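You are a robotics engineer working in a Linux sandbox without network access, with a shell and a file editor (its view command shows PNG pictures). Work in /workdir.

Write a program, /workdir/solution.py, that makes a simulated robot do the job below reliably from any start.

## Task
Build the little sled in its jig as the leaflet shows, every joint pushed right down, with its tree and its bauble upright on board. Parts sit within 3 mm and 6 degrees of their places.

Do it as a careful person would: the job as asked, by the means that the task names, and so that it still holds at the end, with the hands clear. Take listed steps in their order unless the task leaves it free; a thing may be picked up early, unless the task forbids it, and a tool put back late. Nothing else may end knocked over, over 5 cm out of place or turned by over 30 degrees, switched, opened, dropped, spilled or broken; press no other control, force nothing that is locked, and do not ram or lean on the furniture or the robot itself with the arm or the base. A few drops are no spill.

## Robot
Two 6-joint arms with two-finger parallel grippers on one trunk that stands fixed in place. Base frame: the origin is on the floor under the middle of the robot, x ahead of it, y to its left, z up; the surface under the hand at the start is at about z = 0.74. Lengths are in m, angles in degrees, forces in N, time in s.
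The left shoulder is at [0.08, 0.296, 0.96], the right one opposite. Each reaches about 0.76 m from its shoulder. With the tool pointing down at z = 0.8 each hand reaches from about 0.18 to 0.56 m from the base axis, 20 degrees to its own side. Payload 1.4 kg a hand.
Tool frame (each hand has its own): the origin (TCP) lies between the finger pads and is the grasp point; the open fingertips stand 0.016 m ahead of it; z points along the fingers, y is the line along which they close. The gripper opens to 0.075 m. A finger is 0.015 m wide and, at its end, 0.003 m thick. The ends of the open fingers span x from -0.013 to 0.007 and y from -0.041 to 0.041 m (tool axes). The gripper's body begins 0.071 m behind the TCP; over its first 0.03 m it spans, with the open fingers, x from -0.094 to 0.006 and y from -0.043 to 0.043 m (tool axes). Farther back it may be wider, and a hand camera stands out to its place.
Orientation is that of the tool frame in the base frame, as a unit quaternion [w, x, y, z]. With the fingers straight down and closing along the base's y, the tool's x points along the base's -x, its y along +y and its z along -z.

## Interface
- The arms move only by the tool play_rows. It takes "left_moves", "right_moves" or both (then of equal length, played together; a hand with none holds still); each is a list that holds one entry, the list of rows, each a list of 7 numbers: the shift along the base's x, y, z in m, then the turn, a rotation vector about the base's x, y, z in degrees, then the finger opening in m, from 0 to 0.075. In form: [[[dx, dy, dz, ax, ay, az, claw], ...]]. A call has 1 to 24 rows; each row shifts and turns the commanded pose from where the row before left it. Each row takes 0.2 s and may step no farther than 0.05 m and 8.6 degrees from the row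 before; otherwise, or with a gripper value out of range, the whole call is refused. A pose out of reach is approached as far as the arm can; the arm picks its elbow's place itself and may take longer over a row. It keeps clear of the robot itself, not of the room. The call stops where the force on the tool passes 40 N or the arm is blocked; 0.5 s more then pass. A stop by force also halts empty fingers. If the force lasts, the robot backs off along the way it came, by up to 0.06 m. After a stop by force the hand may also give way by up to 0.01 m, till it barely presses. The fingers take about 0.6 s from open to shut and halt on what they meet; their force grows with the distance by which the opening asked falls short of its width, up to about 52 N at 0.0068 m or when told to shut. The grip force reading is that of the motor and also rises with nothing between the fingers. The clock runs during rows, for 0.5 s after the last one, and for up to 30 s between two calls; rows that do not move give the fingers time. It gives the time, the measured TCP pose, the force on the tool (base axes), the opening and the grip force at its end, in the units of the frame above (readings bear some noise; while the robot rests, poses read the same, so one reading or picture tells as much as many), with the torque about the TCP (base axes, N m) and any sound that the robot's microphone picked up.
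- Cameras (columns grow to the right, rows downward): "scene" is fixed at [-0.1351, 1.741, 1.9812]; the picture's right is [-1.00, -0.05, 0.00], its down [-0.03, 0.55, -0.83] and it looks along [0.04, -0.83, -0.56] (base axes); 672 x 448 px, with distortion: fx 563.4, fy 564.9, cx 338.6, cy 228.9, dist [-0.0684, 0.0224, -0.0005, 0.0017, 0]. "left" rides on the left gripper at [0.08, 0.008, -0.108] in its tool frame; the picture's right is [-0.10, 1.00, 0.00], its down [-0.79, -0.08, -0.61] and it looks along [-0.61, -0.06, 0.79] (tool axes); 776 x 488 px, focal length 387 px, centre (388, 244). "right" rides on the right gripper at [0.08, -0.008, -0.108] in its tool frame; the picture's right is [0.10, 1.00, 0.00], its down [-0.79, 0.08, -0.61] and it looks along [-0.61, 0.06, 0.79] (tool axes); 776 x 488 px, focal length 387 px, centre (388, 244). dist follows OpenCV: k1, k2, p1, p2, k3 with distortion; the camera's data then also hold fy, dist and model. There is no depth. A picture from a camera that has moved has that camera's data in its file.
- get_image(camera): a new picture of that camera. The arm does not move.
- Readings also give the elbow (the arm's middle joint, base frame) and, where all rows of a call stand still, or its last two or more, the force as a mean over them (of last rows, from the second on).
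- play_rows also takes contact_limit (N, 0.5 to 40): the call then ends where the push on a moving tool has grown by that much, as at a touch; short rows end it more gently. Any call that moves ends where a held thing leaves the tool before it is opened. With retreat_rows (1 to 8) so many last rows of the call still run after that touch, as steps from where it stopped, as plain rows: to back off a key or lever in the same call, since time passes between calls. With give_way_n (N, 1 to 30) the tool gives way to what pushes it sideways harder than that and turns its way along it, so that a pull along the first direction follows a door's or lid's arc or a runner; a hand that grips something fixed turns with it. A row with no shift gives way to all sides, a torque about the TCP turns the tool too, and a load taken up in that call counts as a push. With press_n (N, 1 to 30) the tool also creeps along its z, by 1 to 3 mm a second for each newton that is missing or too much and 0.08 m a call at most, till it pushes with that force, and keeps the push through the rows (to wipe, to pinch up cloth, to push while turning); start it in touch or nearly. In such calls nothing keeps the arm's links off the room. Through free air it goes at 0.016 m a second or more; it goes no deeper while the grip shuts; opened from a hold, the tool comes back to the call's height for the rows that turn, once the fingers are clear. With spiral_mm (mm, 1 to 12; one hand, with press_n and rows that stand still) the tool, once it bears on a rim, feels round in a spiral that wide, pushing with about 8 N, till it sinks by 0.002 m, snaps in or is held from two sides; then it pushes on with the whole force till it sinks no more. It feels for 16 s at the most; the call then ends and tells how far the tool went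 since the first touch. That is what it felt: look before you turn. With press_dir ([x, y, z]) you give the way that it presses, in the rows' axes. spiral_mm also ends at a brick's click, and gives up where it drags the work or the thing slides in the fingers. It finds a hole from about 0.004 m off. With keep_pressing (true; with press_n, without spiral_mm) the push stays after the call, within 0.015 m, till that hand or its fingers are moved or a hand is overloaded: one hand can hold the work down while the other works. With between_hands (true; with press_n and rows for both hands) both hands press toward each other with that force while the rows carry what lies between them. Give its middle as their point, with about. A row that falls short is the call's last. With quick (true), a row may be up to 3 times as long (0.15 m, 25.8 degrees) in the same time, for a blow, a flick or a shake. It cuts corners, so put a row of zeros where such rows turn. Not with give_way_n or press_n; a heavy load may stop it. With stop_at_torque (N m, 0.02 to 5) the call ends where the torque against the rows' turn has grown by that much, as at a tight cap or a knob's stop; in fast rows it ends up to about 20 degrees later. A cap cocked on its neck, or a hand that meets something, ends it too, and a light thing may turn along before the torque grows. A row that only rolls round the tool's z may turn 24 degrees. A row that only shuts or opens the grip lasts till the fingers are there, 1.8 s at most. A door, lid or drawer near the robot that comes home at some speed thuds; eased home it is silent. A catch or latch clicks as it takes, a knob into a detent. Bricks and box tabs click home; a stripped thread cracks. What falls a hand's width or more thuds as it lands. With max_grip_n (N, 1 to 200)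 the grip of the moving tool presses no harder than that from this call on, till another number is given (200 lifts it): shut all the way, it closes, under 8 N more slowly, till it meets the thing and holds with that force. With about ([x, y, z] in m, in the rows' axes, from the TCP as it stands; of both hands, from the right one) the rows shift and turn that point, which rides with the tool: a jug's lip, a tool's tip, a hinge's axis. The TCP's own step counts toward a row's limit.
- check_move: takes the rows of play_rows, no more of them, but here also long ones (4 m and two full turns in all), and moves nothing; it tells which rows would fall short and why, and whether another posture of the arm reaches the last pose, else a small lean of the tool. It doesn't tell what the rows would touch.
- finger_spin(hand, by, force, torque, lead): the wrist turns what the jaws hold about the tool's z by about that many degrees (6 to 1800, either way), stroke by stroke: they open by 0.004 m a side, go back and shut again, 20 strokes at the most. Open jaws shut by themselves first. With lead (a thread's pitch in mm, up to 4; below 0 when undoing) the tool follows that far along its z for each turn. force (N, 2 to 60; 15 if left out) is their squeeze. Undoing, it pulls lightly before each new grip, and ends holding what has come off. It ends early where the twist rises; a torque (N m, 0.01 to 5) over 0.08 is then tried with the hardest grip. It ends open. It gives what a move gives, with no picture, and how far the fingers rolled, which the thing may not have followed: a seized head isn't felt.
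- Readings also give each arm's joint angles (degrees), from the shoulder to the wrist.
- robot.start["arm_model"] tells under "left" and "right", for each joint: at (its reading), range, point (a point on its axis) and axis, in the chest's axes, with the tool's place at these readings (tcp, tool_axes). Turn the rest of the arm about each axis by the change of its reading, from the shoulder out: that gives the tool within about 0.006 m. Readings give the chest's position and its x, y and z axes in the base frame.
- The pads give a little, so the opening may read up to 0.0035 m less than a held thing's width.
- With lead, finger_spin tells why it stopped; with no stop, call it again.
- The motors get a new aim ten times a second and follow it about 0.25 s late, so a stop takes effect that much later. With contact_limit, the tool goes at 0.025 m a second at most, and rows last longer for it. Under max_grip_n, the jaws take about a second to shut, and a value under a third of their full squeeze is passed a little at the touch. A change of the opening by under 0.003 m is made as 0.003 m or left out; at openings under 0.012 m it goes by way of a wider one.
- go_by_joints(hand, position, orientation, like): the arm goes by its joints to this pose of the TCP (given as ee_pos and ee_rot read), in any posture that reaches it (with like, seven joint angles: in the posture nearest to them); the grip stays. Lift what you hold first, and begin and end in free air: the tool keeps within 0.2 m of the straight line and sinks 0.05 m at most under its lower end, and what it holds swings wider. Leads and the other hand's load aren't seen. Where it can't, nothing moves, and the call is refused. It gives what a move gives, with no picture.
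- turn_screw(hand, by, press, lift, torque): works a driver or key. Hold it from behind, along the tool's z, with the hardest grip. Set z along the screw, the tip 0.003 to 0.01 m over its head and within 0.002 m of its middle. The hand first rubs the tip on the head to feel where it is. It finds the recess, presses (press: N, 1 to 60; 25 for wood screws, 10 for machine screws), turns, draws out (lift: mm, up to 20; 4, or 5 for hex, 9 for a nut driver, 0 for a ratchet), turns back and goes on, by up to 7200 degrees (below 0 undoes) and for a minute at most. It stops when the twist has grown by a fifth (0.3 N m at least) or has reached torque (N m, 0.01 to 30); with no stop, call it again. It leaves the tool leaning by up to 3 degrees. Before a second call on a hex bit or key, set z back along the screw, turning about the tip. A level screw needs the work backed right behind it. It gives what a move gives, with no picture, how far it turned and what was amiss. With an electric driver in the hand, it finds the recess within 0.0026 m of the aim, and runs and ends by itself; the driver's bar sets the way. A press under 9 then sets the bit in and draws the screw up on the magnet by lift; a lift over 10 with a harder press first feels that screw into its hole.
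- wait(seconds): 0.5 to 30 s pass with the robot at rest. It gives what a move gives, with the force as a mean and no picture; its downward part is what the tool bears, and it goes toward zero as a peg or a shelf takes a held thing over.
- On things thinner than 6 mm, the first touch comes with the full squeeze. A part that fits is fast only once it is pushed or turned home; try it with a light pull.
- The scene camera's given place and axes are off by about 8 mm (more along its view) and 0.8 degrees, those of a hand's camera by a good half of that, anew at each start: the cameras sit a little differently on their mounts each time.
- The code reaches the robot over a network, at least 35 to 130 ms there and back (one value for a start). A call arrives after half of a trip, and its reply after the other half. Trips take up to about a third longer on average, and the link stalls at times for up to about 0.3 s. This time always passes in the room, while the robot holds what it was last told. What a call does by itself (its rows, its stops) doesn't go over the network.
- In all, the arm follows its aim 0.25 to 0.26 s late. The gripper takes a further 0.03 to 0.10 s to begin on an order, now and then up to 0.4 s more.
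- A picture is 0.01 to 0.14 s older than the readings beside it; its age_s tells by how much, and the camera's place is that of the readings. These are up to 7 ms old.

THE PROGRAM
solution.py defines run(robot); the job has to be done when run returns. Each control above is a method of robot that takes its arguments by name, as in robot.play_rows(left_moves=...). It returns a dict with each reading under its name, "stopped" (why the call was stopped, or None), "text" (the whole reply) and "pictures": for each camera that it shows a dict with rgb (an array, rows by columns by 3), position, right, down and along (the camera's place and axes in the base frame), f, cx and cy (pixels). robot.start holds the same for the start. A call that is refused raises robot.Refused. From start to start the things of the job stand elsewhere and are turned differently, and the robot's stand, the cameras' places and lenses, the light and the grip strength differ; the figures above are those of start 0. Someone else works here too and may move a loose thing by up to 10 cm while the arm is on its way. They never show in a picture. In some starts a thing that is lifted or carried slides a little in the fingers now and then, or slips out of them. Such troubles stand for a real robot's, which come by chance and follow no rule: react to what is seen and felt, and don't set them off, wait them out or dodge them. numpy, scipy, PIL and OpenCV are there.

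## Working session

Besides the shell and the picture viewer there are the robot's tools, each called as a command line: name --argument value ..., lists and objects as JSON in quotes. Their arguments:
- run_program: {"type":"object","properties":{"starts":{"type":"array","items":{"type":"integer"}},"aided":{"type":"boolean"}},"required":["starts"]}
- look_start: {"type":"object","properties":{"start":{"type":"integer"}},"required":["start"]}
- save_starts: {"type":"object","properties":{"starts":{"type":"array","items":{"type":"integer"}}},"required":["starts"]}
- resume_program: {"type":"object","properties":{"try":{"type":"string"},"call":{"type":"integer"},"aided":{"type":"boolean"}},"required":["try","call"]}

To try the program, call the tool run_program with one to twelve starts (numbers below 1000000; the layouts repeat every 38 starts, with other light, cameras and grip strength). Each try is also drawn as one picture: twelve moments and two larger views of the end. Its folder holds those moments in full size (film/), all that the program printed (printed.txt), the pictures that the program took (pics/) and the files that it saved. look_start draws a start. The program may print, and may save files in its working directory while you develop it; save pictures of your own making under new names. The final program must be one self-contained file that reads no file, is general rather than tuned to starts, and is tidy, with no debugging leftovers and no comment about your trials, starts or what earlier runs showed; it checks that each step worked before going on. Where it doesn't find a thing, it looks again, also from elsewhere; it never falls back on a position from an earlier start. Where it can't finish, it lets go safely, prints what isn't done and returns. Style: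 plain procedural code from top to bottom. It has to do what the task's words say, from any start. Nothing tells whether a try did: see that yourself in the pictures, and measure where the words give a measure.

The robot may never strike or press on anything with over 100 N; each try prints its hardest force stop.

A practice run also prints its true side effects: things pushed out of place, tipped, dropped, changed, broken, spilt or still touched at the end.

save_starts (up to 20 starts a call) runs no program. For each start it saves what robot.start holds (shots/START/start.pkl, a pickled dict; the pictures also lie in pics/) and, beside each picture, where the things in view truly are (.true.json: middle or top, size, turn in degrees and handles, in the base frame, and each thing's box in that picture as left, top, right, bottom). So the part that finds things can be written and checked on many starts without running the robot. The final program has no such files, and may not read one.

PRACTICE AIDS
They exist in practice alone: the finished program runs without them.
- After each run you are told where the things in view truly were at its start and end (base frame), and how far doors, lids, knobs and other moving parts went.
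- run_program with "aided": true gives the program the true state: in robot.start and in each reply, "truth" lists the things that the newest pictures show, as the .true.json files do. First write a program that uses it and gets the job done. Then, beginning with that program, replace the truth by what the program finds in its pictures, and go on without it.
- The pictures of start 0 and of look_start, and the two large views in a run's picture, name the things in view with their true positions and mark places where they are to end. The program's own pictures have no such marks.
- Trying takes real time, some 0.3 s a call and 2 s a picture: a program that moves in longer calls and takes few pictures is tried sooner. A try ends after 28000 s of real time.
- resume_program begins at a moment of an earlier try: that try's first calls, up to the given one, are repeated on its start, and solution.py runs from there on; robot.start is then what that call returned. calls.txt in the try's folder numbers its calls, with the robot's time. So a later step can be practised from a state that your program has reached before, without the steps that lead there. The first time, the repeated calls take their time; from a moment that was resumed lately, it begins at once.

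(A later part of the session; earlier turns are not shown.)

```bash
cd /workdir && cat src/p8*
```

```text
# ---------------------------------------------------------------- watching the work

STILL, LOOSE, IN_HAND = spread(0.7, 0.4, 0.3, 0.2), spread(5, 4, 1, 1.5), np.array([2 * MM, 0.4 * MM, 2 * MM, 1, 3, 1])
ON_SLED, IN_SLOT = spread(1.3, 0.8, 0.8), np.array([1.2 * MM, 0.3 * MM, 0.6 * MM, 2.5, 0.5, 0.2])


def reseat(name):
    """A built part is sought from its drawn place, slid along as last seen; a runner may lean in its slot."""
    thing, drawn = THINGS[name], drawn_place(name)
    aside = 3 * (thing["kind"] != "runner")
    thing["T"] = shifted(drawn, (gap(drawn, thing["T"])[:3] / MM).clip((-6, -aside, 0), (1, aside, 0)) * MM)
    thing["sd"] = ON_SLED if aside else IN_SLOT


def observe(hands, point, doubts={}, stages=NEAR, strained=None, reach=0.13):
    """Takes new pictures and fits the things around a point; those in doubts may be off by so much.
    A strained arm bends unseen by its motors, so its pose is taken from the pictures and nothing is learnt."""
    views = [look(hand) for hand in hands]
    for view in views:
        view["prior"] = view["prior"] + np.diag(spread(1.5, 0.4) ** 2) * (view["hand"] == strained)
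    names = [name for name, thing in THINGS.items() if name != "leaflet" and
             (name in doubts or distance_to(thing["shape"], place_of(name), point[None], reach + 0.05)[0] < reach)]
    for name in names:
        THINGS[name]["sd"] = doubts.get(name, FIXED if name == "jig" else STILL)
        if name in STATE["built"] and name not in doubts:
            reseat(name)
    result = fit(views, names, stages) if names else {}
    count = sum(n for name, (_, n) in result.items() if not THINGS[name]["hand"])
    if sum(share * n for name, (share, n) in result.items() if not THINGS[name]["hand"]) > 0.55 * count > 15:
        for view in views:
            if view["hand"] == strained:
                ARMS[strained]["T"] = view["T"]
            else:
                learn(view)
    STATE["latest"] = views
    return {name: share * count / (count + 3) for name, (share, count) in result.items()}


def set_fingers(hand, claw):
    """Opens or shuts empty fingers, after rising off whatever stands between or beside them."""
    T = ARMS[hand]["T"]
    sweep = np.concatenate([gripper_balls(width) for width in np.linspace(ARMS[hand]["width"], claw, 6)])
    if clearance(moved_balls(T, sweep)) < 8 * MM:
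        glide(hand, lifted(hand, T, way_out(T), 0.035))
    play(hand, [], claw=claw, rest=1)


def watch(hand, point, poses):
    """Puts the other hand where it sees a point across this hand's line of sight, out of the way of its poses."""
    other = other_than(hand)
    busy = np.concatenate([arm_balls(hand, posture_for(hand, T)) for T in poses])
    busy[:, 3] += 0.015 + 0.035 * (ARMS[hand]["holds"] is None or THINGS[ARMS[hand]["holds"]]["kind"] in SWAY)
    natural = heading(point - apply(STATE["base"], SHOULDERS[other]))
    bearing = natural + 0.6 * ((heading(poses[0][:, 1]) - natural + 90) % 180 - 90)
    camera = ARMS[other]["T"] @ ARMS[other]["camera"]
    seen = apply(inv(camera), point)
    if 0.2 < seen[2] < 0.42 and abs(seen[0]) < 0.45 * seen[2] and -0.5 < seen[1] / seen[2] < -0.12 \
            and abs(heading(point - camera[:3, 3]) - bearing) < 22 and ball_gap(arm_balls(other), busy) > ARM_GAP:
        return HANDS
    for T in islice(viewpoints(other, point, bearing, 33, busy), 3):
        if travel(other, T, False):
            return HANDS
    if ball_gap(arm_balls(other), busy) < ARM_GAP:
        travel(other, parking_pose(other), False)
    return (hand,)


def look_down(point, sides):
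    """Views of the table around a point, from above and from so many degrees to the side."""
    views = []
    for side in sides:
        for hand in sorted(HANDS, key=lambda h: norm(apply(STATE["base"], SHOULDERS[h]) - point)):
            other, bearing = other_than(hand), heading(point - apply(STATE["base"], SHOULDERS[hand])) + side
            parked = arm_balls(other, posture_for(other, parking_pose(other)))
            set_fingers(hand, CLAW_ROOM)
            if any(travel(hand, T) for T in islice(viewpoints(hand, point, bearing, 70 - abs(side) / 2, parked), 2)):
                observe([hand], point, {}, WIDE, reach=0.25)
                views.append(study(STATE["latest"][0]))
                break
    return views


def search(name, kind, point):
    """Looks for a part around a point, then all over the table; in the end a fair guess has to do.
    Returns whether it was found."""
    THINGS.pop(name, None)
    tour = [apply(STATE["base"], (x, y, TABLE)) for y, x in product((0.35, 0.05, -0.25, -0.52), (0.33, 0.58))]
    views, guess = [], best_of()
    for points, sides, reach in (([point], (-25, 30), 0.16), ([point], (-55,), 0.16), (tour, (0,), 2)):
        views += [view for there in points for view in look_down(there, sides)]
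        spots = table_spots(views + STATE["views"], 0.005, 0.2 if reach < 1 else 0.08)
        spots = spots[norm(spots - point * (1, 1, 0)) < reach]
        for look_for in (guess_on_table, guess_askew)[:1 + (len(sides) == 1)]:
            guess = best_of(guess, look_for(name, kind, views, spots)) if views and guess[0] < 1 else guess
        if guess[0] > 1:
            break
    return enter(name, kind, guess, FAIR)


# ---------------------------------------------------------------- taking and setting down

SQUEEZE = {"tree": 32, "bauble": 12}
MATCH = {"runner": 0.6, "bearer": 0.58, "wide slat": 0.75, "narrow slat": 0.78, "backrest": 0.68, "tow bar": 0.52,
         "tree": 0.45, "bauble": 0.3}


def lifted(hand, T, way, height):
    """T moved along a way by so much, or by as much as the arm can reach."""
    poses = np.array([shifted(T, way * h) for h in np.linspace(height, 0, 12)])
    return poses[np.argmax(rough_joints(hand, poses)[1] > 2)]


def holding(hand):
    arm = ARMS[hand]
    return arm["width"] > 0.5 * arm["pinch"] and arm["squeeze"] > 2


def take_hold(hand, name):
    """Enters that the fingers have shut on a thing, which centres it between them."""
    arm, thing, pinch = ARMS[hand], THINGS[name], ARMS[hand]["grasp"]
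    miss = twist_of(inv(arm["T"]) @ thing["T"] @ pinch)
    thing.update(hand=hand, in_hand=twist(miss * (1, 0, 1, 0, 1, 0)) @ inv(pinch))
    arm["holds"] = name


def let_go(hand):
    """Takes the load off the arm, opens the fingers and draws them out."""
    arm = ARMS[hand]
    relax(hand)
    if arm["holds"]:
        THINGS[arm["holds"]].update(T=place_of(arm["holds"]), hand=None)
    arm["holds"] = None
    play(hand, [], claw=arm["width"] + CLAW_ROOM, rest=4, max_grip_n=200)
    rise(hand, way_out(arm["T"]))


def grasp(name, move, match):
    """Shuts the fingers on a thing as planned, if its edges match so well there. Returns what went wrong, if anything."""
    hand, thing = move["hand"], THINGS[name]
    arm, thing["T"] = ARMS[hand], move["from"]
    arm.update(grasp=move["grasp"], pinch=move["width"])
    pinch = move["lean"] @ move["grasp"]
    set_fingers(hand, move["width"] + CLAW_ROOM + 2 * abs(move["lean"][0, 2]) * bounds_of(thing["shape"])[1][2])
    scoop = max(-clearance(moved_balls(thing["T"] @ pinch, gripper_balls(arm["claw"])), ()), 0)
    grip = lambda out: lifted(hand, shifted(thing["T"] @ pinch, UP * scoop), way_out(thing["T"] @ pinch), out)
    if not travel(hand, grip(HOVER)):
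        return "no way"
    for doubt, stages, outs in ((LOOSE, WIDE, [0.02]), (LOOSE / 2, WIDE[1:], [0.02, 0.009, 0]), (LOOSE / 3, NEAR, [0])):
        share = observe([hand], thing["T"][:3, 3], {name: doubt}, stages)[name]
        note("pick", name, "%.2f" % share, mm(gap(move["from"], thing["T"])), mm(gap(grip(0), arm["T"])))
        if doubt is LOOSE and (share < match or not alike(thing["kind"], thing["T"], move["from"], 0.012)):
            return "moved"
        if any(settle(hand, grip(out), (1.8 if out else 1.1) * MM) for out in outs):
            break
    if miss_of(hand, grip(0)) > 4 * MM:
        let_go(hand)
        return "blocked"
    if scoop:
        bear(hand, arm["T"], arm["T"][:3, 3], [-2.5 * UP])
        play(hand, [], claw=0, rest=7, max_grip_n=7)
    play(hand, [], claw=0, rest=7, max_grip_n=SQUEEZE.get(thing["kind"], 200))
    note("width", arm["width"], arm["squeeze"], mm(gap(grip(0), arm["T"])))
    if not -6 * MM < arm["width"] - move["width"] < 3 * MM:
        let_go(hand)
        return "missed"
    thing["T"] = thing["T"] @ move["lean"]
    take_hold(hand, name)
    return None


def rise(hand, way):
    """Draws the hand out along a way, or else as its reach allows."""
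    start = ARMS[hand]["T"]
    nudge(hand, lifted(hand, start, way, 0.007))
    glide(hand, lifted(hand, start, way, HOVER), stride=0.012)
    if ARMS[hand]["T"][2, 3] - start[2, 3] < 0.015:
        play(hand, [joint_frames(hand, raised(hand, start, HOVER))[-1]], stride=0.012)


def lift(hand):
    """Raises what the hand holds straight up. Returns what went wrong, if anything."""
    rise(hand, UP)
    return None if holding(hand) else "dropped"


def measure_in_hand(hands, name, point):
    """Finds how the held part sits in the fingers, even if it has slid. Returns whether it was made out."""
    thing, enough = THINGS[name], MATCH[THINGS[name]["kind"]]
    guess = thing["in_hand"]
    best = observe(hands, point, {name: IN_HAND}, WIDE)[name], thing["in_hand"]
    angles = (0,) if name == "bauble" else (0, -12, 12, -26, 26)
    for angle, x, z in product(angles, (0, -8, 8), (0, 8)) if best[0] < enough else ():
        thing["in_hand"] = at(x, 0, z) @ pose(R=turn(y=angle)) @ guess
        share, count = fit([dict(view) for view in STATE["latest"]], [name], WIDE)[name]
        best = max(best, (share * count / (count + 3), thing["in_hand"]), key=lambda found: found[0])
    thing["in_hand"] = best[1]
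    if name == "bauble":
        find_cap(STATE["latest"], 6)
    note("held", name, "%.2f" % best[0], mm(twist_of(thing["in_hand"] @ inv(guess))))
    return best[0] > enough - 0.1


def touch_down(hand, grip, lowest):
    """Lowers the grip toward its goal in small steps, till something holds it up or it is at the lowest height."""
    heights = [np.inf] * 3
    for _ in range(20):
        heights.append(ARMS[hand]["T"][2, 3] - grip[2, 3])
        if heights[-1] < lowest + MM or heights[-4] - heights[-1] < 1.5 * MM \
                or nudge(hand, shifted(grip, UP * max(heights[-1] - 2.5 * MM, lowest))):
            break
    note("down", mm(gap(grip, ARMS[hand]["T"])), len(heights) - 4)


def bear(hand, grip, point, loads, rock=np.zeros(3)):
    """Bears on a point with one load (N) after the other, while the grip stays as high over its goal as
    it is and rocks once about that point (by a rotation vector)."""
    offset, aims = UP * (ARMS[hand]["T"][2, 3] - grip[2, 3]), []
    for load, (x, y) in zip(loads, arc(0, 0, 1, 45, 360, len(loads) - 1) + [(0, 0)]):
        T = pose(point + offset, turn(*(rock * y + UP * 0.7 * norm(rock) * x))) @ pose(-point) @ grip
        aims.append(loaded_aim(hand, T, load, point + offset))
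    return play(hand, aims, rest=1, stride=0.022)


# How a part goes in: the point that stands for its joints, the height (mm) at which they may first touch and
# that under which they have found their way, the force with which it feels for that and the most that takes
# it home, and how it is rocked while it feels.
FITS = {"runner": (X * 30, 8, 5.5, 4, 7, 0.6 * Y), "bearer": (UP * 10, 20, 18.5, 3, 28, 1.0 * X),
        "backrest": (UP * 10, 20, 18.5, 3, 28, 1.0 * X), "wide slat": (UP * 0, 10, 8.3, 3, 22, 1.0 * Y),
        "narrow slat": (UP * 0, 10, 8.3, 3, 22, 1.0 * Y), "tow bar": (UP * 0, 15, 11, 2, 18, 1.2 * X),
        "tree": (UP * 0, 11, 9.8, 4, 20, 1.5 * Y)}
HOME, SWAY, RAKE = 0.7, {"bearer": 0.75, "backrest": 0.4}, {"tow bar": 0.65}


def joint_of(kind, T):
    return apply(T, FITS[kind][0] * MM)


def joint_offset(hands, name, place, tag=(), pushing=None):
    """Measures how far (mm) the joints of a part that is held, or else only pushed, stand from their place."""
    thing = THINGS[name]
    doubt = spread(1.5, 2.5) if pushing else IN_HAND / 3
    result = observe(hands, joint_of(thing["kind"], place), {name: doubt}, WIDE[1:] if pushing else NEAR, pushing or thing["hand"])
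    joint = (joint_of(thing["kind"], place_of(name)) - joint_of(thing["kind"], place)) / MM
    note("  ", *tag, joint, mm(gap(place, place_of(name)))[3:], *[mm(gap(drawn_place(n), THINGS[n]["T"]))[[0, 2, 3] if THINGS[n]["kind"] == "runner" else [0, 1, 2]] for n in STATE["built"]][-3:], "%.2f" % result[name], "ADRIFT" * ARMS[pushing or thing["hand"]]["adrift"], *([(apply(ARMS[pushing]["T"], (0.004, 0, 0.016)) - apply(thing["T"], UP * 0.08)) / MM] if pushing else []))
    return joint


def feel_in(hand, hands, name, goal):
    """Stirs and rocks the held part under a light push till it drops into its joints. Returns whether it did."""
    thing = THINGS[name]
    _, _, found, feel, _, rock = FITS[thing["kind"]]
    side, force, last = np.zeros(2), 1.5, None
    for tries in range(14):
        joint = joint_offset(hands, name, goal, ("feel", np.r_[side, force]))
        if joint[2] < found or not holding(hand):
            break
        if tries:
            side = (side - (0.06 + 0.03 * force) * (2 * joint[:2] - last[:2])).clip(-1 - 0.25 * force, 1 + 0.25 * force)
            force = min(1.1 * force + 1, feel)
        stir, last = min(0.25 + 0.15 * tries, 1.5), joint
        loads = [np.r_[side + stir * np.array([y, x]), -force] for x, y in arc(0, 0, 1, 45, 360, 8) + [(0, 0)]]
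        if bear(hand, goal @ inv(thing["in_hand"]), joint_of(thing["kind"], goal), loads, rock):
            break
    return joint[2] < found


def off_runners(kind, place, y, height):
    """How far (mm) a part that is y off its place stands beside where it should: one that straddles the
    runners follows their lean till it is in their notches."""
    return y - (apply(drift_of(kind, place), place[:3, 3]) - place[:3, 3])[1] / MM * (kind in SWAY and height > 7.5)


def drive_home(hand, hands, name, place, ahead, short):
    """Pushes the held part down its joints till it is so much (mm) short of home, and so much ahead of its
    place while that is still free. A snug joint makes the sled lean, so where the part stalls the push grows
    and sways it; the push on the tow bar is raked, or the sled would tip. Returns whether it got there."""
    thing, force, stalls, last, finished, along = THINGS[name], 2.0, 0, np.inf, short > 0, 0
    kind, loads = thing["kind"], [np.zeros(3)]
    most, point = FITS[kind][4], joint_of(kind, place)
    for _ in range(40):
        x, y, height = joint_offset(hands, name, place, ("drive", loads[-1], len(loads)))
        y, stalls, last = off_runners(kind, place, y, height), (0 if last - height > 1 else stalls + 1), height
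        home, beside = height < short + HOME and (abs(y) < 1.3 or kind != "bearer"), kind in SWAY and height > 7.5 and abs(y) > 1.1
        if home and finished or force == most and stalls > 3 + 3 * beside or not holding(hand):
            break
        if home:
            force, finished = min(1.3 * force + 3, most), True
        elif stalls and force < most:
            force, stalls = min(1.14 * force + 1.2, most), 1
        wish = (-ahead - x) / max(height - 10, 4) if height > 9 else 0.05 - 0.1 * x
        along = RAKE[kind] * min(force / 5, 1) if kind in RAKE else 0.35 * along + 0.65 * np.clip(wish, -0.3, 0.4)
        across = np.clip(-y / max(height - 11, 3), -0.7, 0.7) if beside else np.clip(-0.12 * y, -0.35, 0.35) * min(1, 6 / force)
        loads = [force * np.array([along, across, -1])]
        if beside and height < 11.5:
            loads = [np.array([0, -np.sign(y) * min(0.8 * force, 15), -0.4 * force])] * 2 + [loads[0] * (1, 0.3, 1)]
        elif stalls and force > 4 and not (home or beside) and kind in SWAY:
            sway = min(SWAY[kind] * force, 10) * min(0.4 + 0.3 * abs(y), 1)
            loads = [loads[0] * (1, 0, 1) - Y * np.sign(y) * sway] * 2 + loads
        if bear(hand, place @ inv(thing["in_hand"]), point, loads):
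            break
    return height < short + 2 * HOME


def straighten(hand, hands, name, place):
    """Eases a seated part sideways, and the leaning sled with it, till it stands over its place."""
    thing, side = THINGS[name], 0.0
    most = 11 if thing["kind"] == "bearer" or "slat" in thing["kind"] else 6
    for _ in range(11):
        load = np.array([0, side, -max(2, 1.1 * abs(side))])
        if bear(hand, place @ inv(thing["in_hand"]), joint_of(thing["kind"], place), [load]):
            break
        y = joint_offset(hands, name, place, ("straighten", side))[1]
        if abs(y) < 0.7 + 0.06 * abs(side) or abs(side) == most or not holding(hand):
            break
        side = np.clip(side - np.sign(y) * (min(0.3 + 0.3 * abs(y), 1) + 0.15 * abs(side) * (side * y < 0)), -most, most)


def poke_home(name, place):
    """Rights the backrest and presses it home with shut fingertips on its crest, where a leaning hand gets
    though it can't pinch. Returns whether it got home."""
    thing, crest, tip, others = THINGS[name], UP * 0.08, np.array([4, 0, 16]) * MM, [n for n in THINGS if n != name]
    leans = np.arange(0, 56, 5).repeat(7)
    hands_at = np.array([pose(R=turn(z=yaw) @ turn(y=-lean) @ DOWNWARD) @ pose(-tip) for lean, yaw in zip(leans, [*range(-45, 46, 15)] * 12)])
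    ends = [pose(apply(T, crest)) @ hands_at for T in (thing["T"], shifted(place, UP * 0.01))]
    room = np.min([clearance(moved_balls(grips, gripper_balls(0)), others) for grips in ends], 0)
    costs = np.array([sum(posture_costs(hand, grips) for grips in ends) + (leans / 25) ** 2 + 99 * (room < 0.012) for hand in HANDS])
    h, k = np.unravel_index(costs.argmin(), costs.shape)
    hand, over = HANDS[h], lambda height: pose(apply(thing["T"], crest) + UP * height) @ hands_at[k]
    set_fingers(hand, 0)
    note(name, "poke", hand, leans[k], float(costs.min()))
    if costs.min() > 50 or not travel(hand, over(0.03)):
        return False
    hands, arm = watch(hand, joint_of("backrest", place), [over(0), over(HOVER)]), ARMS[hand]
    for _ in range(3):
        observe(hands, joint_of("backrest", place), {name: spread(1.5, 2)}, WIDE[1:])
        settle(hand, over(2 * MM + 2.5 * wander(hand, over(0))))
    touch_down(hand, over(0), -2 * MM)
    side, force, stalls, last, finished = np.zeros(2), 2.5, 0, np.inf, False
    for _ in range(45):
        x, y, height = joint_offset(hands, name, place, ("poke", np.r_[side, force]), hand)
        top, touch = apply(thing["T"], crest), apply(arm["T"], tip)
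        miss = np.array([(apply(place, crest) - top)[0] / MM, -off_runners("backrest", place, y, height)])
        stalls, last, home = (0 if last - height > 1 else stalls + 1), height, height < HOME and abs(miss[0]) < 3
        if home and finished or force == 28 and stalls > 3 or norm((touch - top) * (1, 0.5, 1)) > 7 * MM:
            break
        if home:
            force, finished = min(1.3 * force + 3, 28), True
        elif stalls and force < (28 if abs(miss[0]) < 4 else 7):
            force, stalls = min(1.14 * force + 1.2, 28), 1
        side = (0.8 * side + (0.06 + 0.012 * force) * miss.clip(-4, 4) * (1, 2)).clip(-0.3 * force, 0.3 * force)
        point = touch + np.r_[miss.clip(-3, 3), 0] * MM
        if bear(hand, pose(point) @ hands_at[k], point, [np.r_[side, -force]]):
            break
    relax(hand)
    rise(hand, UP)
    return home


def seat(hand, hands, name, place):
    """Drives the held part home, straightens the sled and lets go. A backrest that has to be held aslant
    goes in half way, and is then pressed home from above."""
    kind = THINGS[name]["kind"]
    aslant = kind == "backrest" and place[2, 2] < 0.999
    home = drive_home(hand, hands, name, place, 1.4 * (kind == "bearer" and len(STATE["built"]) == 2), 10 * aslant)
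    if kind != "runner" and not aslant:
        straighten(hand, hands, name, place)
    keep(name + " in")
    leave(hand, hands, name)
    for _ in range(2 * (kind == "backrest" and (aslant or not home))):
        if poke_home(name, dict(STEPS)[kind]):
            break


def leave(hand, hands, name):
    seen = place_of(name)
    let_go(hand)
    THINGS[name]["T"] = seen
    observe(hands, apply(seen, middle_of(THINGS[name]["kind"])), {name: spread(2, 3)}, WIDE[1:])


def has_room(hand, T):
    """Whether the arm reaches T, and the fingers fit in there."""
    balls = moved_balls(T, gripper_balls(ARMS[hand]["width"]))
    return rough_joints(hand, T)[1] > -1 and clearance(balls) > -2 * MM


def put(name, move, goal_now):
    """Carries the held thing over its place, measures it there and sets it in. Returns what went wrong, if anything."""
    hand, thing = move["hand"], THINGS[name]
    jointed = move["final"] and thing["kind"] in FITS
    entry = (FITS[thing["kind"]][1] if jointed else 2) * MM
    grip = lambda height: lifted(hand, goal_now() @ inv(thing["in_hand"]), UP, height)
    if not travel(hand, grip(entry + 0.025)):
        return "no way"
    point = apply(goal_now(), middle_of(thing["kind"]))
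    hands = watch(hand, point, [grip(0), grip(HOVER)])
    if not holding(hand):
        return "dropped"
    if not (measure_in_hand(hands, name, point) and has_room(hand, grip(0))) and move["final"]:
        return "badly held"
    entry += MM + 2 * wander(hand, grip(0))
    for i in range(4):
        settle(hand, grip(entry))
        share = observe(hands, point, {name: IN_HAND / (2 + i)})[name]
        miss = gap(shifted(goal_now(), UP * entry), place_of(name))
        note("over", name, "%.2f" % share, "miss", mm(miss))
        if not holding(hand):
            return "dropped"
        if norm(miss[:2]) < (0.7 + 0.2 * i) * MM * (1 if move["final"] else 4):
            break
    keep(name + " over")
    touch_down(hand, grip(0), (FITS[thing["kind"]][2] - 1.5 if jointed else 0 if name == "bauble" else -2) * MM)
    if not jointed:
        leave(hand, hands, name)
    elif feel_in(hand, hands, name, goal_now()):
        seat(hand, hands, name, move["to"])
    else:
        relax(hand)
        return lift(hand) or "not in"
    return None


def set_aside(hand, name, origin):
    """Lays the held part on a free stretch of the table, or else back where it came from."""
    thing = THINGS[name]
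    poses = np.array([T for rest, cost in resting_places(name) if cost < 3 for T in twins(thing["kind"], rest)]).reshape(-1, 4, 4)
    grips = poses @ inv(thing["in_hand"])
    worth = np.minimum(rough_joints(hand, grips)[1], 12) / 12 - grips[:, 2, 2]
    roomy = (poses[k] for k in np.argsort(-worth)[:60] if has_room(hand, grips[k]))
    for T in [*islice(roomy, 3), origin]:
        if holding(hand) and not put(name, {"hand": hand, "final": False}, lambda: T):
            break
```

```bash
cd /workdir && cat src/p9* src/p3*
```

```text
# ---------------------------------------------------------------- the job

STEPS = [("runner", at(0, -GAUGE, 8)), ("runner", at(0, GAUGE, 8)), ("bearer", at(POST, 0, 38)), ("bearer", at(-POST, 0, 38)),
         ("wide slat", at(0, 0, 60)), ("narrow slat", at(0, -PEG, 60)), ("narrow slat", at(0, PEG, 60)),
         ("backrest", at(BACK_POST, 0, 38)), ("tow bar", at(FORK, 0, 64)), ("tree", at(TREE_HOLE, 0, 55)),
         ("bauble", at(BAUBLE_HOLE, 0, 86))]
CARRIED_BY = {"bearer": ("runner", Y * GAUGE), "backrest": ("runner", Y * GAUGE), "tow bar": ("runner", Y * GAUGE),
              "wide slat": ("bearer", X * POST), "narrow slat": ("bearer", X * POST),
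              "tree": ("wide slat", X * 10), "bauble": ("wide slat", X * 10)}


def drift_of(kind, place):
    """How the joints for a part stand off their drawn places, as a level move of the world."""
    if kind not in CARRIED_BY:
        return at(-2.5)
    carrier, half = CARRIED_BY[kind]
    joints, moved = place[:3, 3] + UP * 0.01 + np.array([half, -half]) * MM, []
    for joint in joints:
        name = min((n for n in STATE["built"] if THINGS[n]["kind"] == carrier), key=lambda n: norm(STATE["built"][n][:3, 3] - joint))
        drawn = nearest_twin(carrier, STATE["built"][name], THINGS[name]["T"])
        moved.append(apply(THINGS[name]["T"] @ inv(drawn), joint))
    R = turn(z=np.clip(heading(moved[0] - moved[1]) - heading(half), -0.7, 0.7))
    return pose((np.mean(moved, 0) - R @ joints.mean(0)) * (1, 1, 0) - X * 2.3 * MM * (kind == "bearer" and len(STATE["built"]) == 2), R)


def drawn_place(name):
    return nearest_twin(THINGS[name]["kind"], STATE["built"][name], THINGS[name]["T"])


def shun(kind, move, dislike):
    """Adds a cost to the grasps that are like one that failed."""
    grasps, failed = grasps_of(kind)[0], twins(kind, at()) @ move["grasp"]
    like = ((grasps[:, :3, 2] @ failed[:, :3, 2].T > 0.97) & (grasps[:, :3, 1] @ failed[:, :3, 1].T > 0.9)
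            & (cdist(grasps[:, :3, 3], failed[:, :3, 3]) < 0.015)).any(1)
    dislike.reshape(2, -1)[HANDS.index(move["hand"])] += 5 * like


def goals_for(kind, place):
    return [(place, 0)] + [(place @ pose(R=turn(y=a)), 3.5 - 0.35 * a) for a in (-5, -10, -15, -20) if kind == "backrest"]


def make_way(name):
    """Moves a loose part that keeps the fingers from this one. Returns whether there was one to move."""
    loose = [n for n in THINGS if THINGS[n]["kind"] in PARTS and n != name and n not in STATE["built"]]
    loose.sort(key=lambda n: norm(THINGS[n]["T"][:3, 3] - THINGS[name]["T"][:3, 3]))
    return any(grasp_cost(name, n) < grasp_cost(name) - 1 and move_aside(n) for n in loose[:3])


def move_aside(name):
    return bring(name, THINGS[name]["kind"], dict(STEPS)[THINGS[name]["kind"]], aside=True)


def bring(name, kind, place, aside=False):
    """Brings a part into its place, or only aside, whatever happens to it on the way. Returns whether it got there."""
    dislike, match = np.zeros(2 * len(grasps_of(kind)[0])), MATCH[kind]
    if name not in THINGS:
        search(name, kind, place[:3, 3])
    for _ in range(9):
        if kind == "bauble" and name in THINGS and search(name, kind, THINGS[name]["T"][:3, 3]):
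            note("cap", mm(twist_of(THINGS[name]["T"])))
            if THINGS[name]["T"][2, 2] > np.cos(np.radians(5)) and THINGS[name]["T"][2, 3] < 0.05:
                THINGS[name]["T"] = pose(THINGS[name]["T"][:3, 3])
        move = name in THINGS and plan_move(name, goals_for(kind, place), dislike, False if aside else None)
        note(name, "plan", move and (move["hand"], move["final"], "%.1f" % move["cost"], "%.0f" % (move["width"] / MM)), move and mm(twist_of(move["to"] @ move["grasp"] @ pose(R=DOWNWARD))))
        if not move and name in THINGS and not aside and make_way(name):
            continue
        if not move:
            return False
        hand, goal_now = move["hand"], lambda: (drift_of(kind, place) if move["final"] else at()) @ move["to"]
        trouble = grasp(name, move, match) or lift(hand) or put(name, move, goal_now)
        if trouble == "not in":
            note("TROUBLE", trouble)
            trouble = put(name, move, goal_now)
        if not trouble and (aside or move["final"]):
            STATE["built"].update({} if aside else {name: place})
            return True
        if trouble: note("TROUBLE", trouble)
        if trouble and ARMS[hand]["holds"] and holding(hand):
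            shun(kind, move, dislike)
            set_aside(hand, name, move["from"])
        if ARMS[hand]["holds"] and holding(hand):
            return False
        if ARMS[hand]["holds"] or trouble in ("moved", "missed"):
            last = place_of(name) if ARMS[hand]["holds"] else move["from"]
            ARMS[hand]["holds"] = None
            if search(name, kind, apply(last, middle_of(kind))):
                match -= 0.1 * alike(kind, THINGS[name]["T"], move["from"], 3 * MM)
            note("SEARCH", name in THINGS and mm(gap(last, THINGS[name]["T"])))
        if trouble in ("no way", "blocked", "missed"):
            shun(kind, move, dislike)
    return False


def inspect():
    """Measures the sled. Returns the built parts that are not seen in their places, and those that don't sit right."""
    shares, gone, amiss = observe(HANDS, UP * 0.05, {}, WIDE[1:]), [], []
    if "bauble" in STATE["built"]:
        find_cap(STATE["latest"], 30)
        shares["bauble"] = colour_score(SHAPES["bauble"], THINGS["bauble"]["T"][None], STATE["latest"], 100)[0]
    for name in STATE["built"]:
        kind, T, drawn = THINGS[name]["kind"], THINGS[name]["T"], drawn_place(name)
        offset, half = gap(drawn, T), CARRIED_BY.get(kind, (None, X * 80))[1]
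        height = offset[2] / MM + abs(turn(*offset[3:]) @ half)[2] * (kind != "bauble")
        astray = norm(apply(T, middle_of(kind)) - apply(drawn, middle_of(kind))) / MM * (kind != "bauble")
        slant = np.degrees(np.arccos(min(T[:3, 2] @ drawn[:3, 2], 1))) * (kind != "tow bar")
        if kind == "bearer" and "wide slat" in STATE["built"]:
            continue
        if shares[name] < MATCH[kind] - 0.15:
            gone.append(name)
        elif height > 2.1 or astray > 2.4 or slant > 4.5:
            amiss.append(name)
    note("sled", *["%s%s(%s|%.1f)" % (n[0], n[-1], " ".join("%.1f" % x for x in mm(gap(drawn_place(n), THINGS[n]["T"]))), shares[n]) for n in STATE["built"]])
    note_truth()
    if gone or amiss: note("FAULT", gone, amiss)
    return gone, amiss


def look_over_sled():
    """Puts the hands where they see the sled from either side."""
    for hand, side in zip(HANDS, (-35, 35)):
        other, middle = other_than(hand), UP * 0.05
        busy = arm_balls(other, posture_for(other, parking_pose(other)) if hand == HANDS[0] else None)
        bearing = heading(middle - apply(STATE["base"], SHOULDERS[hand])) + side / 2
        set_fingers(hand, CLAW_ROOM)
        any(travel(hand, T, hand == HANDS[0]) for T in islice(viewpoints(hand, middle, bearing, 42, busy), 3))


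def press_again(name):
    """Takes hold of a built part where it is and drives it home."""
    place = STATE["built"].pop(name)
    move = not (name == "backrest" and poke_home(name, place)) and plan_move(name, [(place, 0)], 0, True)
    note(name, "again", move and (move["hand"], "%.1f" % move["cost"]))
    if move and not grasp(name, move, 0):
        grip = ARMS[move["hand"]]["T"]
        seat(move["hand"], watch(move["hand"], place[:3, 3], [grip, shifted(grip, UP * HOVER)]), name, move["to"])
    STATE["built"][name] = place


def came_off(name):
    """Looks for a built part that is not seen in its place. Returns whether it lies somewhere else."""
    drawn, thing, place = drawn_place(name), THINGS.pop(name), STATE["built"].pop(name)
    kind, views = thing["kind"], [study(view) for view in STATE["latest"]]
    if not enter(name, kind, guess_among(name, kind, views, drawn[None], 4 * MM, 1, spread(3, 3, 4, 5), spread(3, 3))):
        search(name, kind, place[:3, 3])
    away = not alike(kind, THINGS.setdefault(name, thing)["T"], drawn, 0.015)
    STATE["built"].update({} if away else {name: place})
    return away


def mend(closely):
    """Checks the sled and puts right what is wrong with it. Returns the parts that stay wrong."""
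    if not closely and not any(inspect()):
        return []
    for tries_left in range(2 + 2 * closely, -1, -1):
        look_over_sled()
        gone, amiss = inspect()
        keep("sled %d %d" % (len(STATE["built"]), tries_left))
        if not gone + amiss or not tries_left:
            return gone + amiss
        kinds = {THINGS[name]["kind"]: name for name in STATE["built"]}
        carriers = [CARRIED_BY[kind][0] for kind in kinds if kind in CARRIED_BY]
        name = (gone + amiss)[0]
        kind, place = THINGS[name]["kind"], STATE["built"][name]
        if name in gone and kind not in carriers and came_off(name) or kind == "bauble":
            STATE["built"].pop(name, None)
            if not bring(name, kind, place):
                return [name]
        elif kind in carriers and kind != "wide slat":
            press_again(kinds.get("wide slat", kinds["bearer"]))
        else:
            press_again(name)


def hemmed_in():
    """The parts that the growing sled would put out of reach."""
    steps = [(name, place) for name, (_, place) in zip((n for kind in PARTS for n in names_of(kind)), STEPS) if name in THINGS]
    before, names = {name: (THINGS[name]["T"], grasp_cost(name)) for name, _ in steps}, []
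    for name, place in steps:
        names += [name] * bool(grasp_cost(name) > before[name][1] + MOVE_COST)
        THINGS[name]["T"] = place
    for name, (T, _) in before.items():
        THINGS[name]["T"] = T
    return names


def build():
    """Goes through the leaflet's steps. Returns what is left undone."""
    for name in hemmed_in() if not STATE["built"] else ():
        move_aside(name)
    for number, (kind, place) in enumerate(STEPS):
        if number < len(STATE["built"]): continue
        left = [name for name in names_of(kind) if name not in STATE["built"]]
        left.sort(key=lambda name: norm(THINGS[name]["T"][:3, 3] - place[:3, 3]) if name in THINGS else np.inf)
        if not bring(left[0], kind, place):
            return [f"{kind} not fitted" for kind, _ in STEPS[number:]]
        keep(left[0] + " end")
        wrong = mend(number == len(STEPS) - 1)
        if len(STATE["built"]) <= number:
            return [f"{name} came off" for name in wrong] + [f"{kind} not fitted" for kind, _ in STEPS[number + 1:]]
    return [f"{name} does not sit right" for name in wrong]


def clear_hands():
    for hand in HANDS:
        if ARMS[hand]["holds"]:
            glide(hand, shifted(ARMS[hand]["T"], -UP * 0.25), contact_limit=8)
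            let_go(hand)
    for hand in HANDS:
        travel(hand, parking_pose(hand))

# ---------------------------------------------------------------- the arms
# Joints: turn, shoulder, elbow, wrist pitch, wrist side, roll. An arm's readings miss the true grip
# by a "bias" that a Kalman filter learns from the pictures: a shift of the shoulder, a twist of the
# tool, joint offsets, sag under gravity and a passing error in each joint.

SHOULDERS = {"left": np.array([0.06, 0.3, 0.96]), "right": np.array([0.06, -0.3, 0.96])}
LINKS = np.array([(0, 0, 0), (0.02, 0, 0), (0, 0, 0.264), (0.245, 0, 0.06), (0.074, 0, 0), (0, 0, 0)])
JOINT_AXES = np.eye(3)[[2, 1, 1, 1, 2, 0]]
JOINT_SIGNS = {"left": (-1, 1, 1, 1, 1, -1), "right": (1, 1, 1, 1, -1, 1)}
TOOL = pose((0.1663, 0, -0.044), turn(y=90))
LIMITS = np.array([(-140, 140), (-88, 118), (-62, 85), (-88, 88), (-88, 88), (-118, 118)])
STIFFNESS, FLEX, SLACK = np.array([80, 80, 80, 10, 10, 10]), 0.075, np.array([0.15, 0.35, 0.25, 0.2, 0.2, 0.25])
SHIFT, TWIST, OFFSET, SAG, PASSING = slice(0, 3), slice(3, 9), slice(9, 15), slice(15, 21), slice(21, 27)
BIAS_SD = np.r_[[0.008] * 3, [0.005] * 3, [2.0] * 3, 1.5, [1.0] * 5, [0.3] * 6, [0.15] * 3, [0.3] * 3]


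def joint_frames(hand, q):
    frames = [pose(SHOULDERS[hand])]
    for link, R in zip(LINKS, Rotation.from_rotvec(JOINT_AXES * q[:, None], degrees=True).as_matrix()):
        frames.append(frames[-1] @ pose(link, R))
    return np.array(frames[1:] + [frames[-1] @ TOOL])


def joints_for(hand, T):
    """Joint angles for tool poses in the base frame, and how many degrees the tightest joint has left."""
    W = T @ inv(TOOL)
    x, y, z = np.moveaxis(W[..., :3, 3] - SHOULDERS[hand], -1, 0)
    yaw = np.arctan2(y, x)
    c, s = np.cos(yaw)[..., None], np.sin(yaw)[..., None]
    ahead, aside = c * W[..., 0, :3] + s * W[..., 1, :3], c * W[..., 1, :3] - s * W[..., 0, :3]
    pitch = np.arctan2(-W[..., 2, 0], ahead[..., 0])
    out, up = np.hypot(x, y) - LINKS[1, 0] - LINKS[4, 0] * np.cos(pitch), z + LINKS[4, 0] * np.sin(pitch)
    upper, fore = norm(LINKS[2:4])
    bend = np.arccos(((out ** 2 + up ** 2 - upper ** 2 - fore ** 2) / (2 * upper * fore)).clip(-1, 1))
    shoulder = np.arctan2(out, up) - np.arctan2(fore * np.sin(bend), upper + fore * np.cos(bend))
    elbow = bend - np.arctan2(LINKS[3, 0], LINKS[3, 2])
    q = np.degrees(np.stack([yaw, shoulder, elbow, pitch - shoulder - elbow, np.arcsin(aside[..., 0].clip(-1, 1)),
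                             np.arctan2(-aside[..., 2], aside[..., 1])], -1))
    return q, np.minimum(q - LIMITS[:, 0], LIMITS[:, 1] - q).min(-1)


def joint_errors(hand, q, bias):
    frames = joint_frames(hand, q)
    masses = ((2, 1.0, frames[2, :3, 3]), (3, 0.8, frames[3, :3, 3]), (6, 0.8, apply(frames[5], (0.06, 0, 0))))
    load = [sum(mass * np.cross(p - frames[i, :3, 3], -9.8 * UP) @ frames[i, :3, :3] @ JOINT_AXES[i]
                for last, mass, p in masses if i < last) for i in range(6)]
    return bias[OFFSET] + bias[SAG] * load + bias[PASSING]


def true_pose(hand, q, bias):
    T = joint_frames(hand, q + joint_errors(hand, q, bias))[-1]
    return STATE["base"] @ shifted(T, bias[SHIFT]) @ twist(bias[TWIST])


def rough_joints(hand, T):
    """Joints and their margin for world poses of the grip, with the joint errors of the present posture."""
    arm = ARMS[hand]
    q, margin = joints_for(hand, pose(-arm["bias"][SHIFT]) @ inv(STATE["base"]) @ T @ inv(twist(arm["bias"][TWIST])))
    q = q - joint_errors(hand, arm["joints"], arm["bias"])
    return q, np.minimum(margin, np.minimum(q - LIMITS[:, 0], LIMITS[:, 1] - q).min(-1))


def posture_for(hand, T):
    """What the joints read when the grip is at the world pose T."""
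    arm, q = ARMS[hand], rough_joints(hand, T)[0]
    return q + joint_errors(hand, arm["joints"], arm["bias"]) - joint_errors(hand, q, arm["bias"])


def reading_for(hand, T):
    return joint_frames(hand, posture_for(hand, T))[-1]


def bias_rows(hand, q):
    bias = ARMS[hand]["bias"]
    back = inv(true_pose(hand, q, bias))
    return np.array([twist_of(back @ true_pose(hand, q, bias + step)) / step.max() for step in np.diag(BIAS_SD) / 20]).T


def learn(view):
    """Takes the fitted pose of a view's hand into its arm's bias."""
    hand, arm = view["hand"], ARMS[view["hand"]]
    J = bias_rows(hand, view["joints"])
    prior = J @ arm["covariance"] @ J.T
    gain = arm["covariance"] @ J.T @ inv(prior)
    for _ in range(2):
        arm["bias"] = arm["bias"] + gain @ twist_of(inv(true_pose(hand, view["joints"], arm["bias"])) @ view["T"])
    arm["covariance"] = arm["covariance"] - gain @ (prior - view["covariance"]) @ gain.T
    arm["T"] = true_pose(hand, arm["joints"], arm["bias"])


def forget(hand, q_before, q):
    """The passing errors fade as the arm moves."""
    arm, kept = ARMS[hand], np.ones(len(BIAS_SD))
    kept[PASSING] = np.exp(-(norm(q - q_before) + 0.3) / 20)
    arm["bias"] = arm["bias"] * kept
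    arm["covariance"] = arm["covariance"] * np.outer(kept, kept) + np.diag((1 - kept ** 2) * BIAS_SD ** 2)


def read_pose(hand, reply):
    q = (np.delete(reply[hand + "_joint angles"], 2) - (0, 0, 90, 0, 90, 0)) * JOINT_SIGNS[hand]
    return pose(reply[hand + "_ee_pos"], joint_frames(hand, q)[-1, :3, :3])


def take_readings(reply):
    """A loaded joint bends beyond its motor, by a share of what that motor lags behind its command."""
    for hand, arm in ARMS.items():
        read = read_pose(hand, reply)
        q = (1 + FLEX) * joints_for(hand, read)[0] - FLEX * joints_for(hand, arm["aim"])[0]
        forget(hand, arm.get("joints", q), q)
        arm.update(read=read, joints=q, T=true_pose(hand, q, arm["bias"]), width=reply[hand + "_width"],
                   squeeze=reply[hand + "_finger_force"],
                   force=STATE["base"][:3, :3] @ reply.get(hand + "_mean force", reply[hand + "_contact_force"]))


def set_up(robot):
    SHAPES.update(make_shapes())
    STATE.update(robot=robot, base=pose(-TABLE * UP))
    for hand in HANDS:
        ARMS[hand] = {"bias": np.zeros(len(BIAS_SD)), "covariance": np.diag(BIAS_SD ** 2), "claw": OPEN,
                      "aim": read_pose(hand, robot.start), "holds": None, "adrift": False}
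    take_readings(robot.start)
    for hand, arm in ARMS.items():
        picture = robot.start["pictures"][hand]
        axes = Rotation.from_matrix(np.array([picture[key] for key in ("right", "down", "along")]).T).as_matrix()
        arm["camera"] = inv(arm["read"]) @ pose(picture["position"], axes)


def expect(view):
    """Puts a view where its arm's readings and bias say that it was taken."""
    arm, J = ARMS[view["hand"]], bias_rows(view["hand"], view["joints"])
    view["T"] = true_pose(view["hand"], view["joints"], arm["bias"])
    view["prior"] = view["covariance"] = J @ arm["covariance"] @ J.T
    return view


def look(hand):
    return expect(make_view(hand, STATE["robot"].get_image(camera=hand)["pictures"][hand]))


# ---------------------------------------------------------------- moving

TABLE, OPEN = 0.74, 0.075


def play(hand, aims, claw=None, rest=0, stride=0.045, swing=8.0, **options):
    """Takes the commanded pose (base frame) through the aims. Returns why it fell short, if it did."""
    arm, rows, last = ARMS[hand], [], ARMS[hand]["aim"]
    arm["claw"] = arm["claw"] if claw is None else float(np.clip(claw, 0, OPEN))
    for aim in aims:
        step, last = gap(last, aim), aim
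        count = int(max(norm(step[:3]) / stride, norm(step[3:]) / swing)) + 1
        rows += [[*step / count, arm["claw"]]] * count
    rows = np.array(rows + [[0] * 6 + [arm["claw"]]] * rest)
    for some in np.split(rows, range(24, len(rows), 24)):
        reply = STATE["robot"].play_rows(**{hand + "_moves": [some.tolist()]}, **options)
        short = re.search(r"out of reach.*row (\d+):.*short by ([\d.]+) m", reply["text"])
        if short:
            some, arm["adrift"] = some[:int(short[1])], True
            some[-1] *= max(1 - float(short[2]) / max(norm(some[-1, :3]), 1e-6), 0)
        for row in some:
            arm["aim"] = pose(arm["aim"][:3, 3] + row[:3], turn(*row[3:6]) @ arm["aim"][:3, :3])
        if reply["stopped"]:
            arm["aim"], arm["adrift"] = read_pose(hand, reply), True
        take_readings(reply)
        if reply["stopped"] or short:
            return reply["stopped"] or "out of reach"
    return None


def glide(hand, T, **options):
    return play(hand, [reading_for(hand, T)], **options)


def resync(hand):
    """In free air the command leads each joint by no more than its friction."""
    arm = ARMS[hand]
    q = joints_for(hand, arm["read"])[0]
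    arm.update(aim=joint_frames(hand, q + (joints_for(hand, arm["aim"])[0] - q).clip(-SLACK, SLACK))[-1], adrift=False)


def swing_through(hand, postures):
    """Moves the joints evenly from posture to posture, pausing at each."""
    start, aims = joints_for(hand, ARMS[hand]["aim"])[0], []
    for end in postures:
        steps = np.linspace(start, end, int(abs(end - start).max() / 5) + 2)
        aims += [joint_frames(hand, q)[-1] for q in (*steps[1:], end)]
        start = end
    stopped = play(hand, aims)
    if not stopped:
        resync(hand)
    return stopped


def nudge(hand, T):
    """Moves the command by what the grip still lacks of T, without letting it run far ahead of a hand that is
    held up. The shoulder moves in jerks, so it is left alone where the other joints can make up for it."""
    arm = ARMS[hand]
    frames, miss = joint_frames(hand, arm["joints"]), posture_for(hand, T) - arm["joints"]
    axes = np.einsum("ijk,ik->ij", frames[:6, :3, :3], JOINT_AXES)
    J = (np.c_[np.radians(np.cross(axes, frames[6, :3, 3] - frames[:6, :3, 3])), axes] / spread(0.3, 0.5, 0.8)).T
    step = np.linalg.lstsq(J * (1, 0, 1, 1, 1, 1), J @ miss, rcond=None)[0]
    step = miss if norm(J @ (step - miss)) > 1.2 else 0.85 * step
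    lead = joints_for(hand, arm["aim"])[0] - arm["joints"]
    lead *= min(0.014 / max(norm(gap(frames[-1], arm["aim"])[:3]), 1e-6), 1)
    return play(hand, [joint_frames(hand, arm["joints"] + lead + step)[-1]], rest=1, stride=0.015)


def wander(hand, T):
    """By how much the grip's height strays from move to move at T: the straighter the arm, the more."""
    return MM / np.sin(np.radians(np.clip(rough_joints(hand, T)[0][2] + 76, 18, 90)))


def miss_of(hand, T):
    """How far the grip is from T; its height and its turn count less."""
    return norm(gap(ARMS[hand]["T"], T) * (1, 1, 0.6 * MM / wander(hand, T), 0.5 * MM, 0.5 * MM, 0.5 * MM))


def settle(hand, T, within=0.8 * MM, tries=7):
    """Glides to T and works off what the joints' friction leaves, more easily content with each try."""
    for i in range(tries):
        if miss_of(hand, T) < within * (1 + 0.2 * i):
            break
        chance = 2 * (wander(hand, T) - MM)
        stopped = nudge(hand, shifted(T, 0.6 * UP * np.clip(ARMS[hand]["T"][2, 3] - T[2, 3], -chance, chance)))
        if stopped:
            return stopped
    return None


def loaded_aim(hand, T, force, point):
    """The command under which the arm, held at T, bears on a point with a force (both in the world frame)."""
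    bias, q = ARMS[hand]["bias"], posture_for(hand, T)
    frames = STATE["base"] @ pose(bias[SHIFT]) @ joint_frames(hand, q + joint_errors(hand, q, bias))[:6]
    torque = (np.cross(point - frames[:, :3, 3], force) * np.einsum("ijk,ik->ij", frames[:, :3, :3], JOINT_AXES)).sum(1)
    return joint_frames(hand, q + np.degrees(torque / STIFFNESS) * (1 + FLEX))[-1]


def relax(hand):
    """Takes the load off an arm that bears on something."""
    arm = ARMS[hand]
    play(hand, [arm["read"]], stride=0.012, rest=3)
    for _ in range(4):
        if arm["adrift"] and norm(arm["force"]) > 6:
            eased = loaded_aim(hand, arm["T"], 0.7 * arm["force"], arm["T"][:3, 3])
            play(hand, [eased @ inv(arm["read"]) @ arm["aim"]], stride=0.012, rest=3)
```

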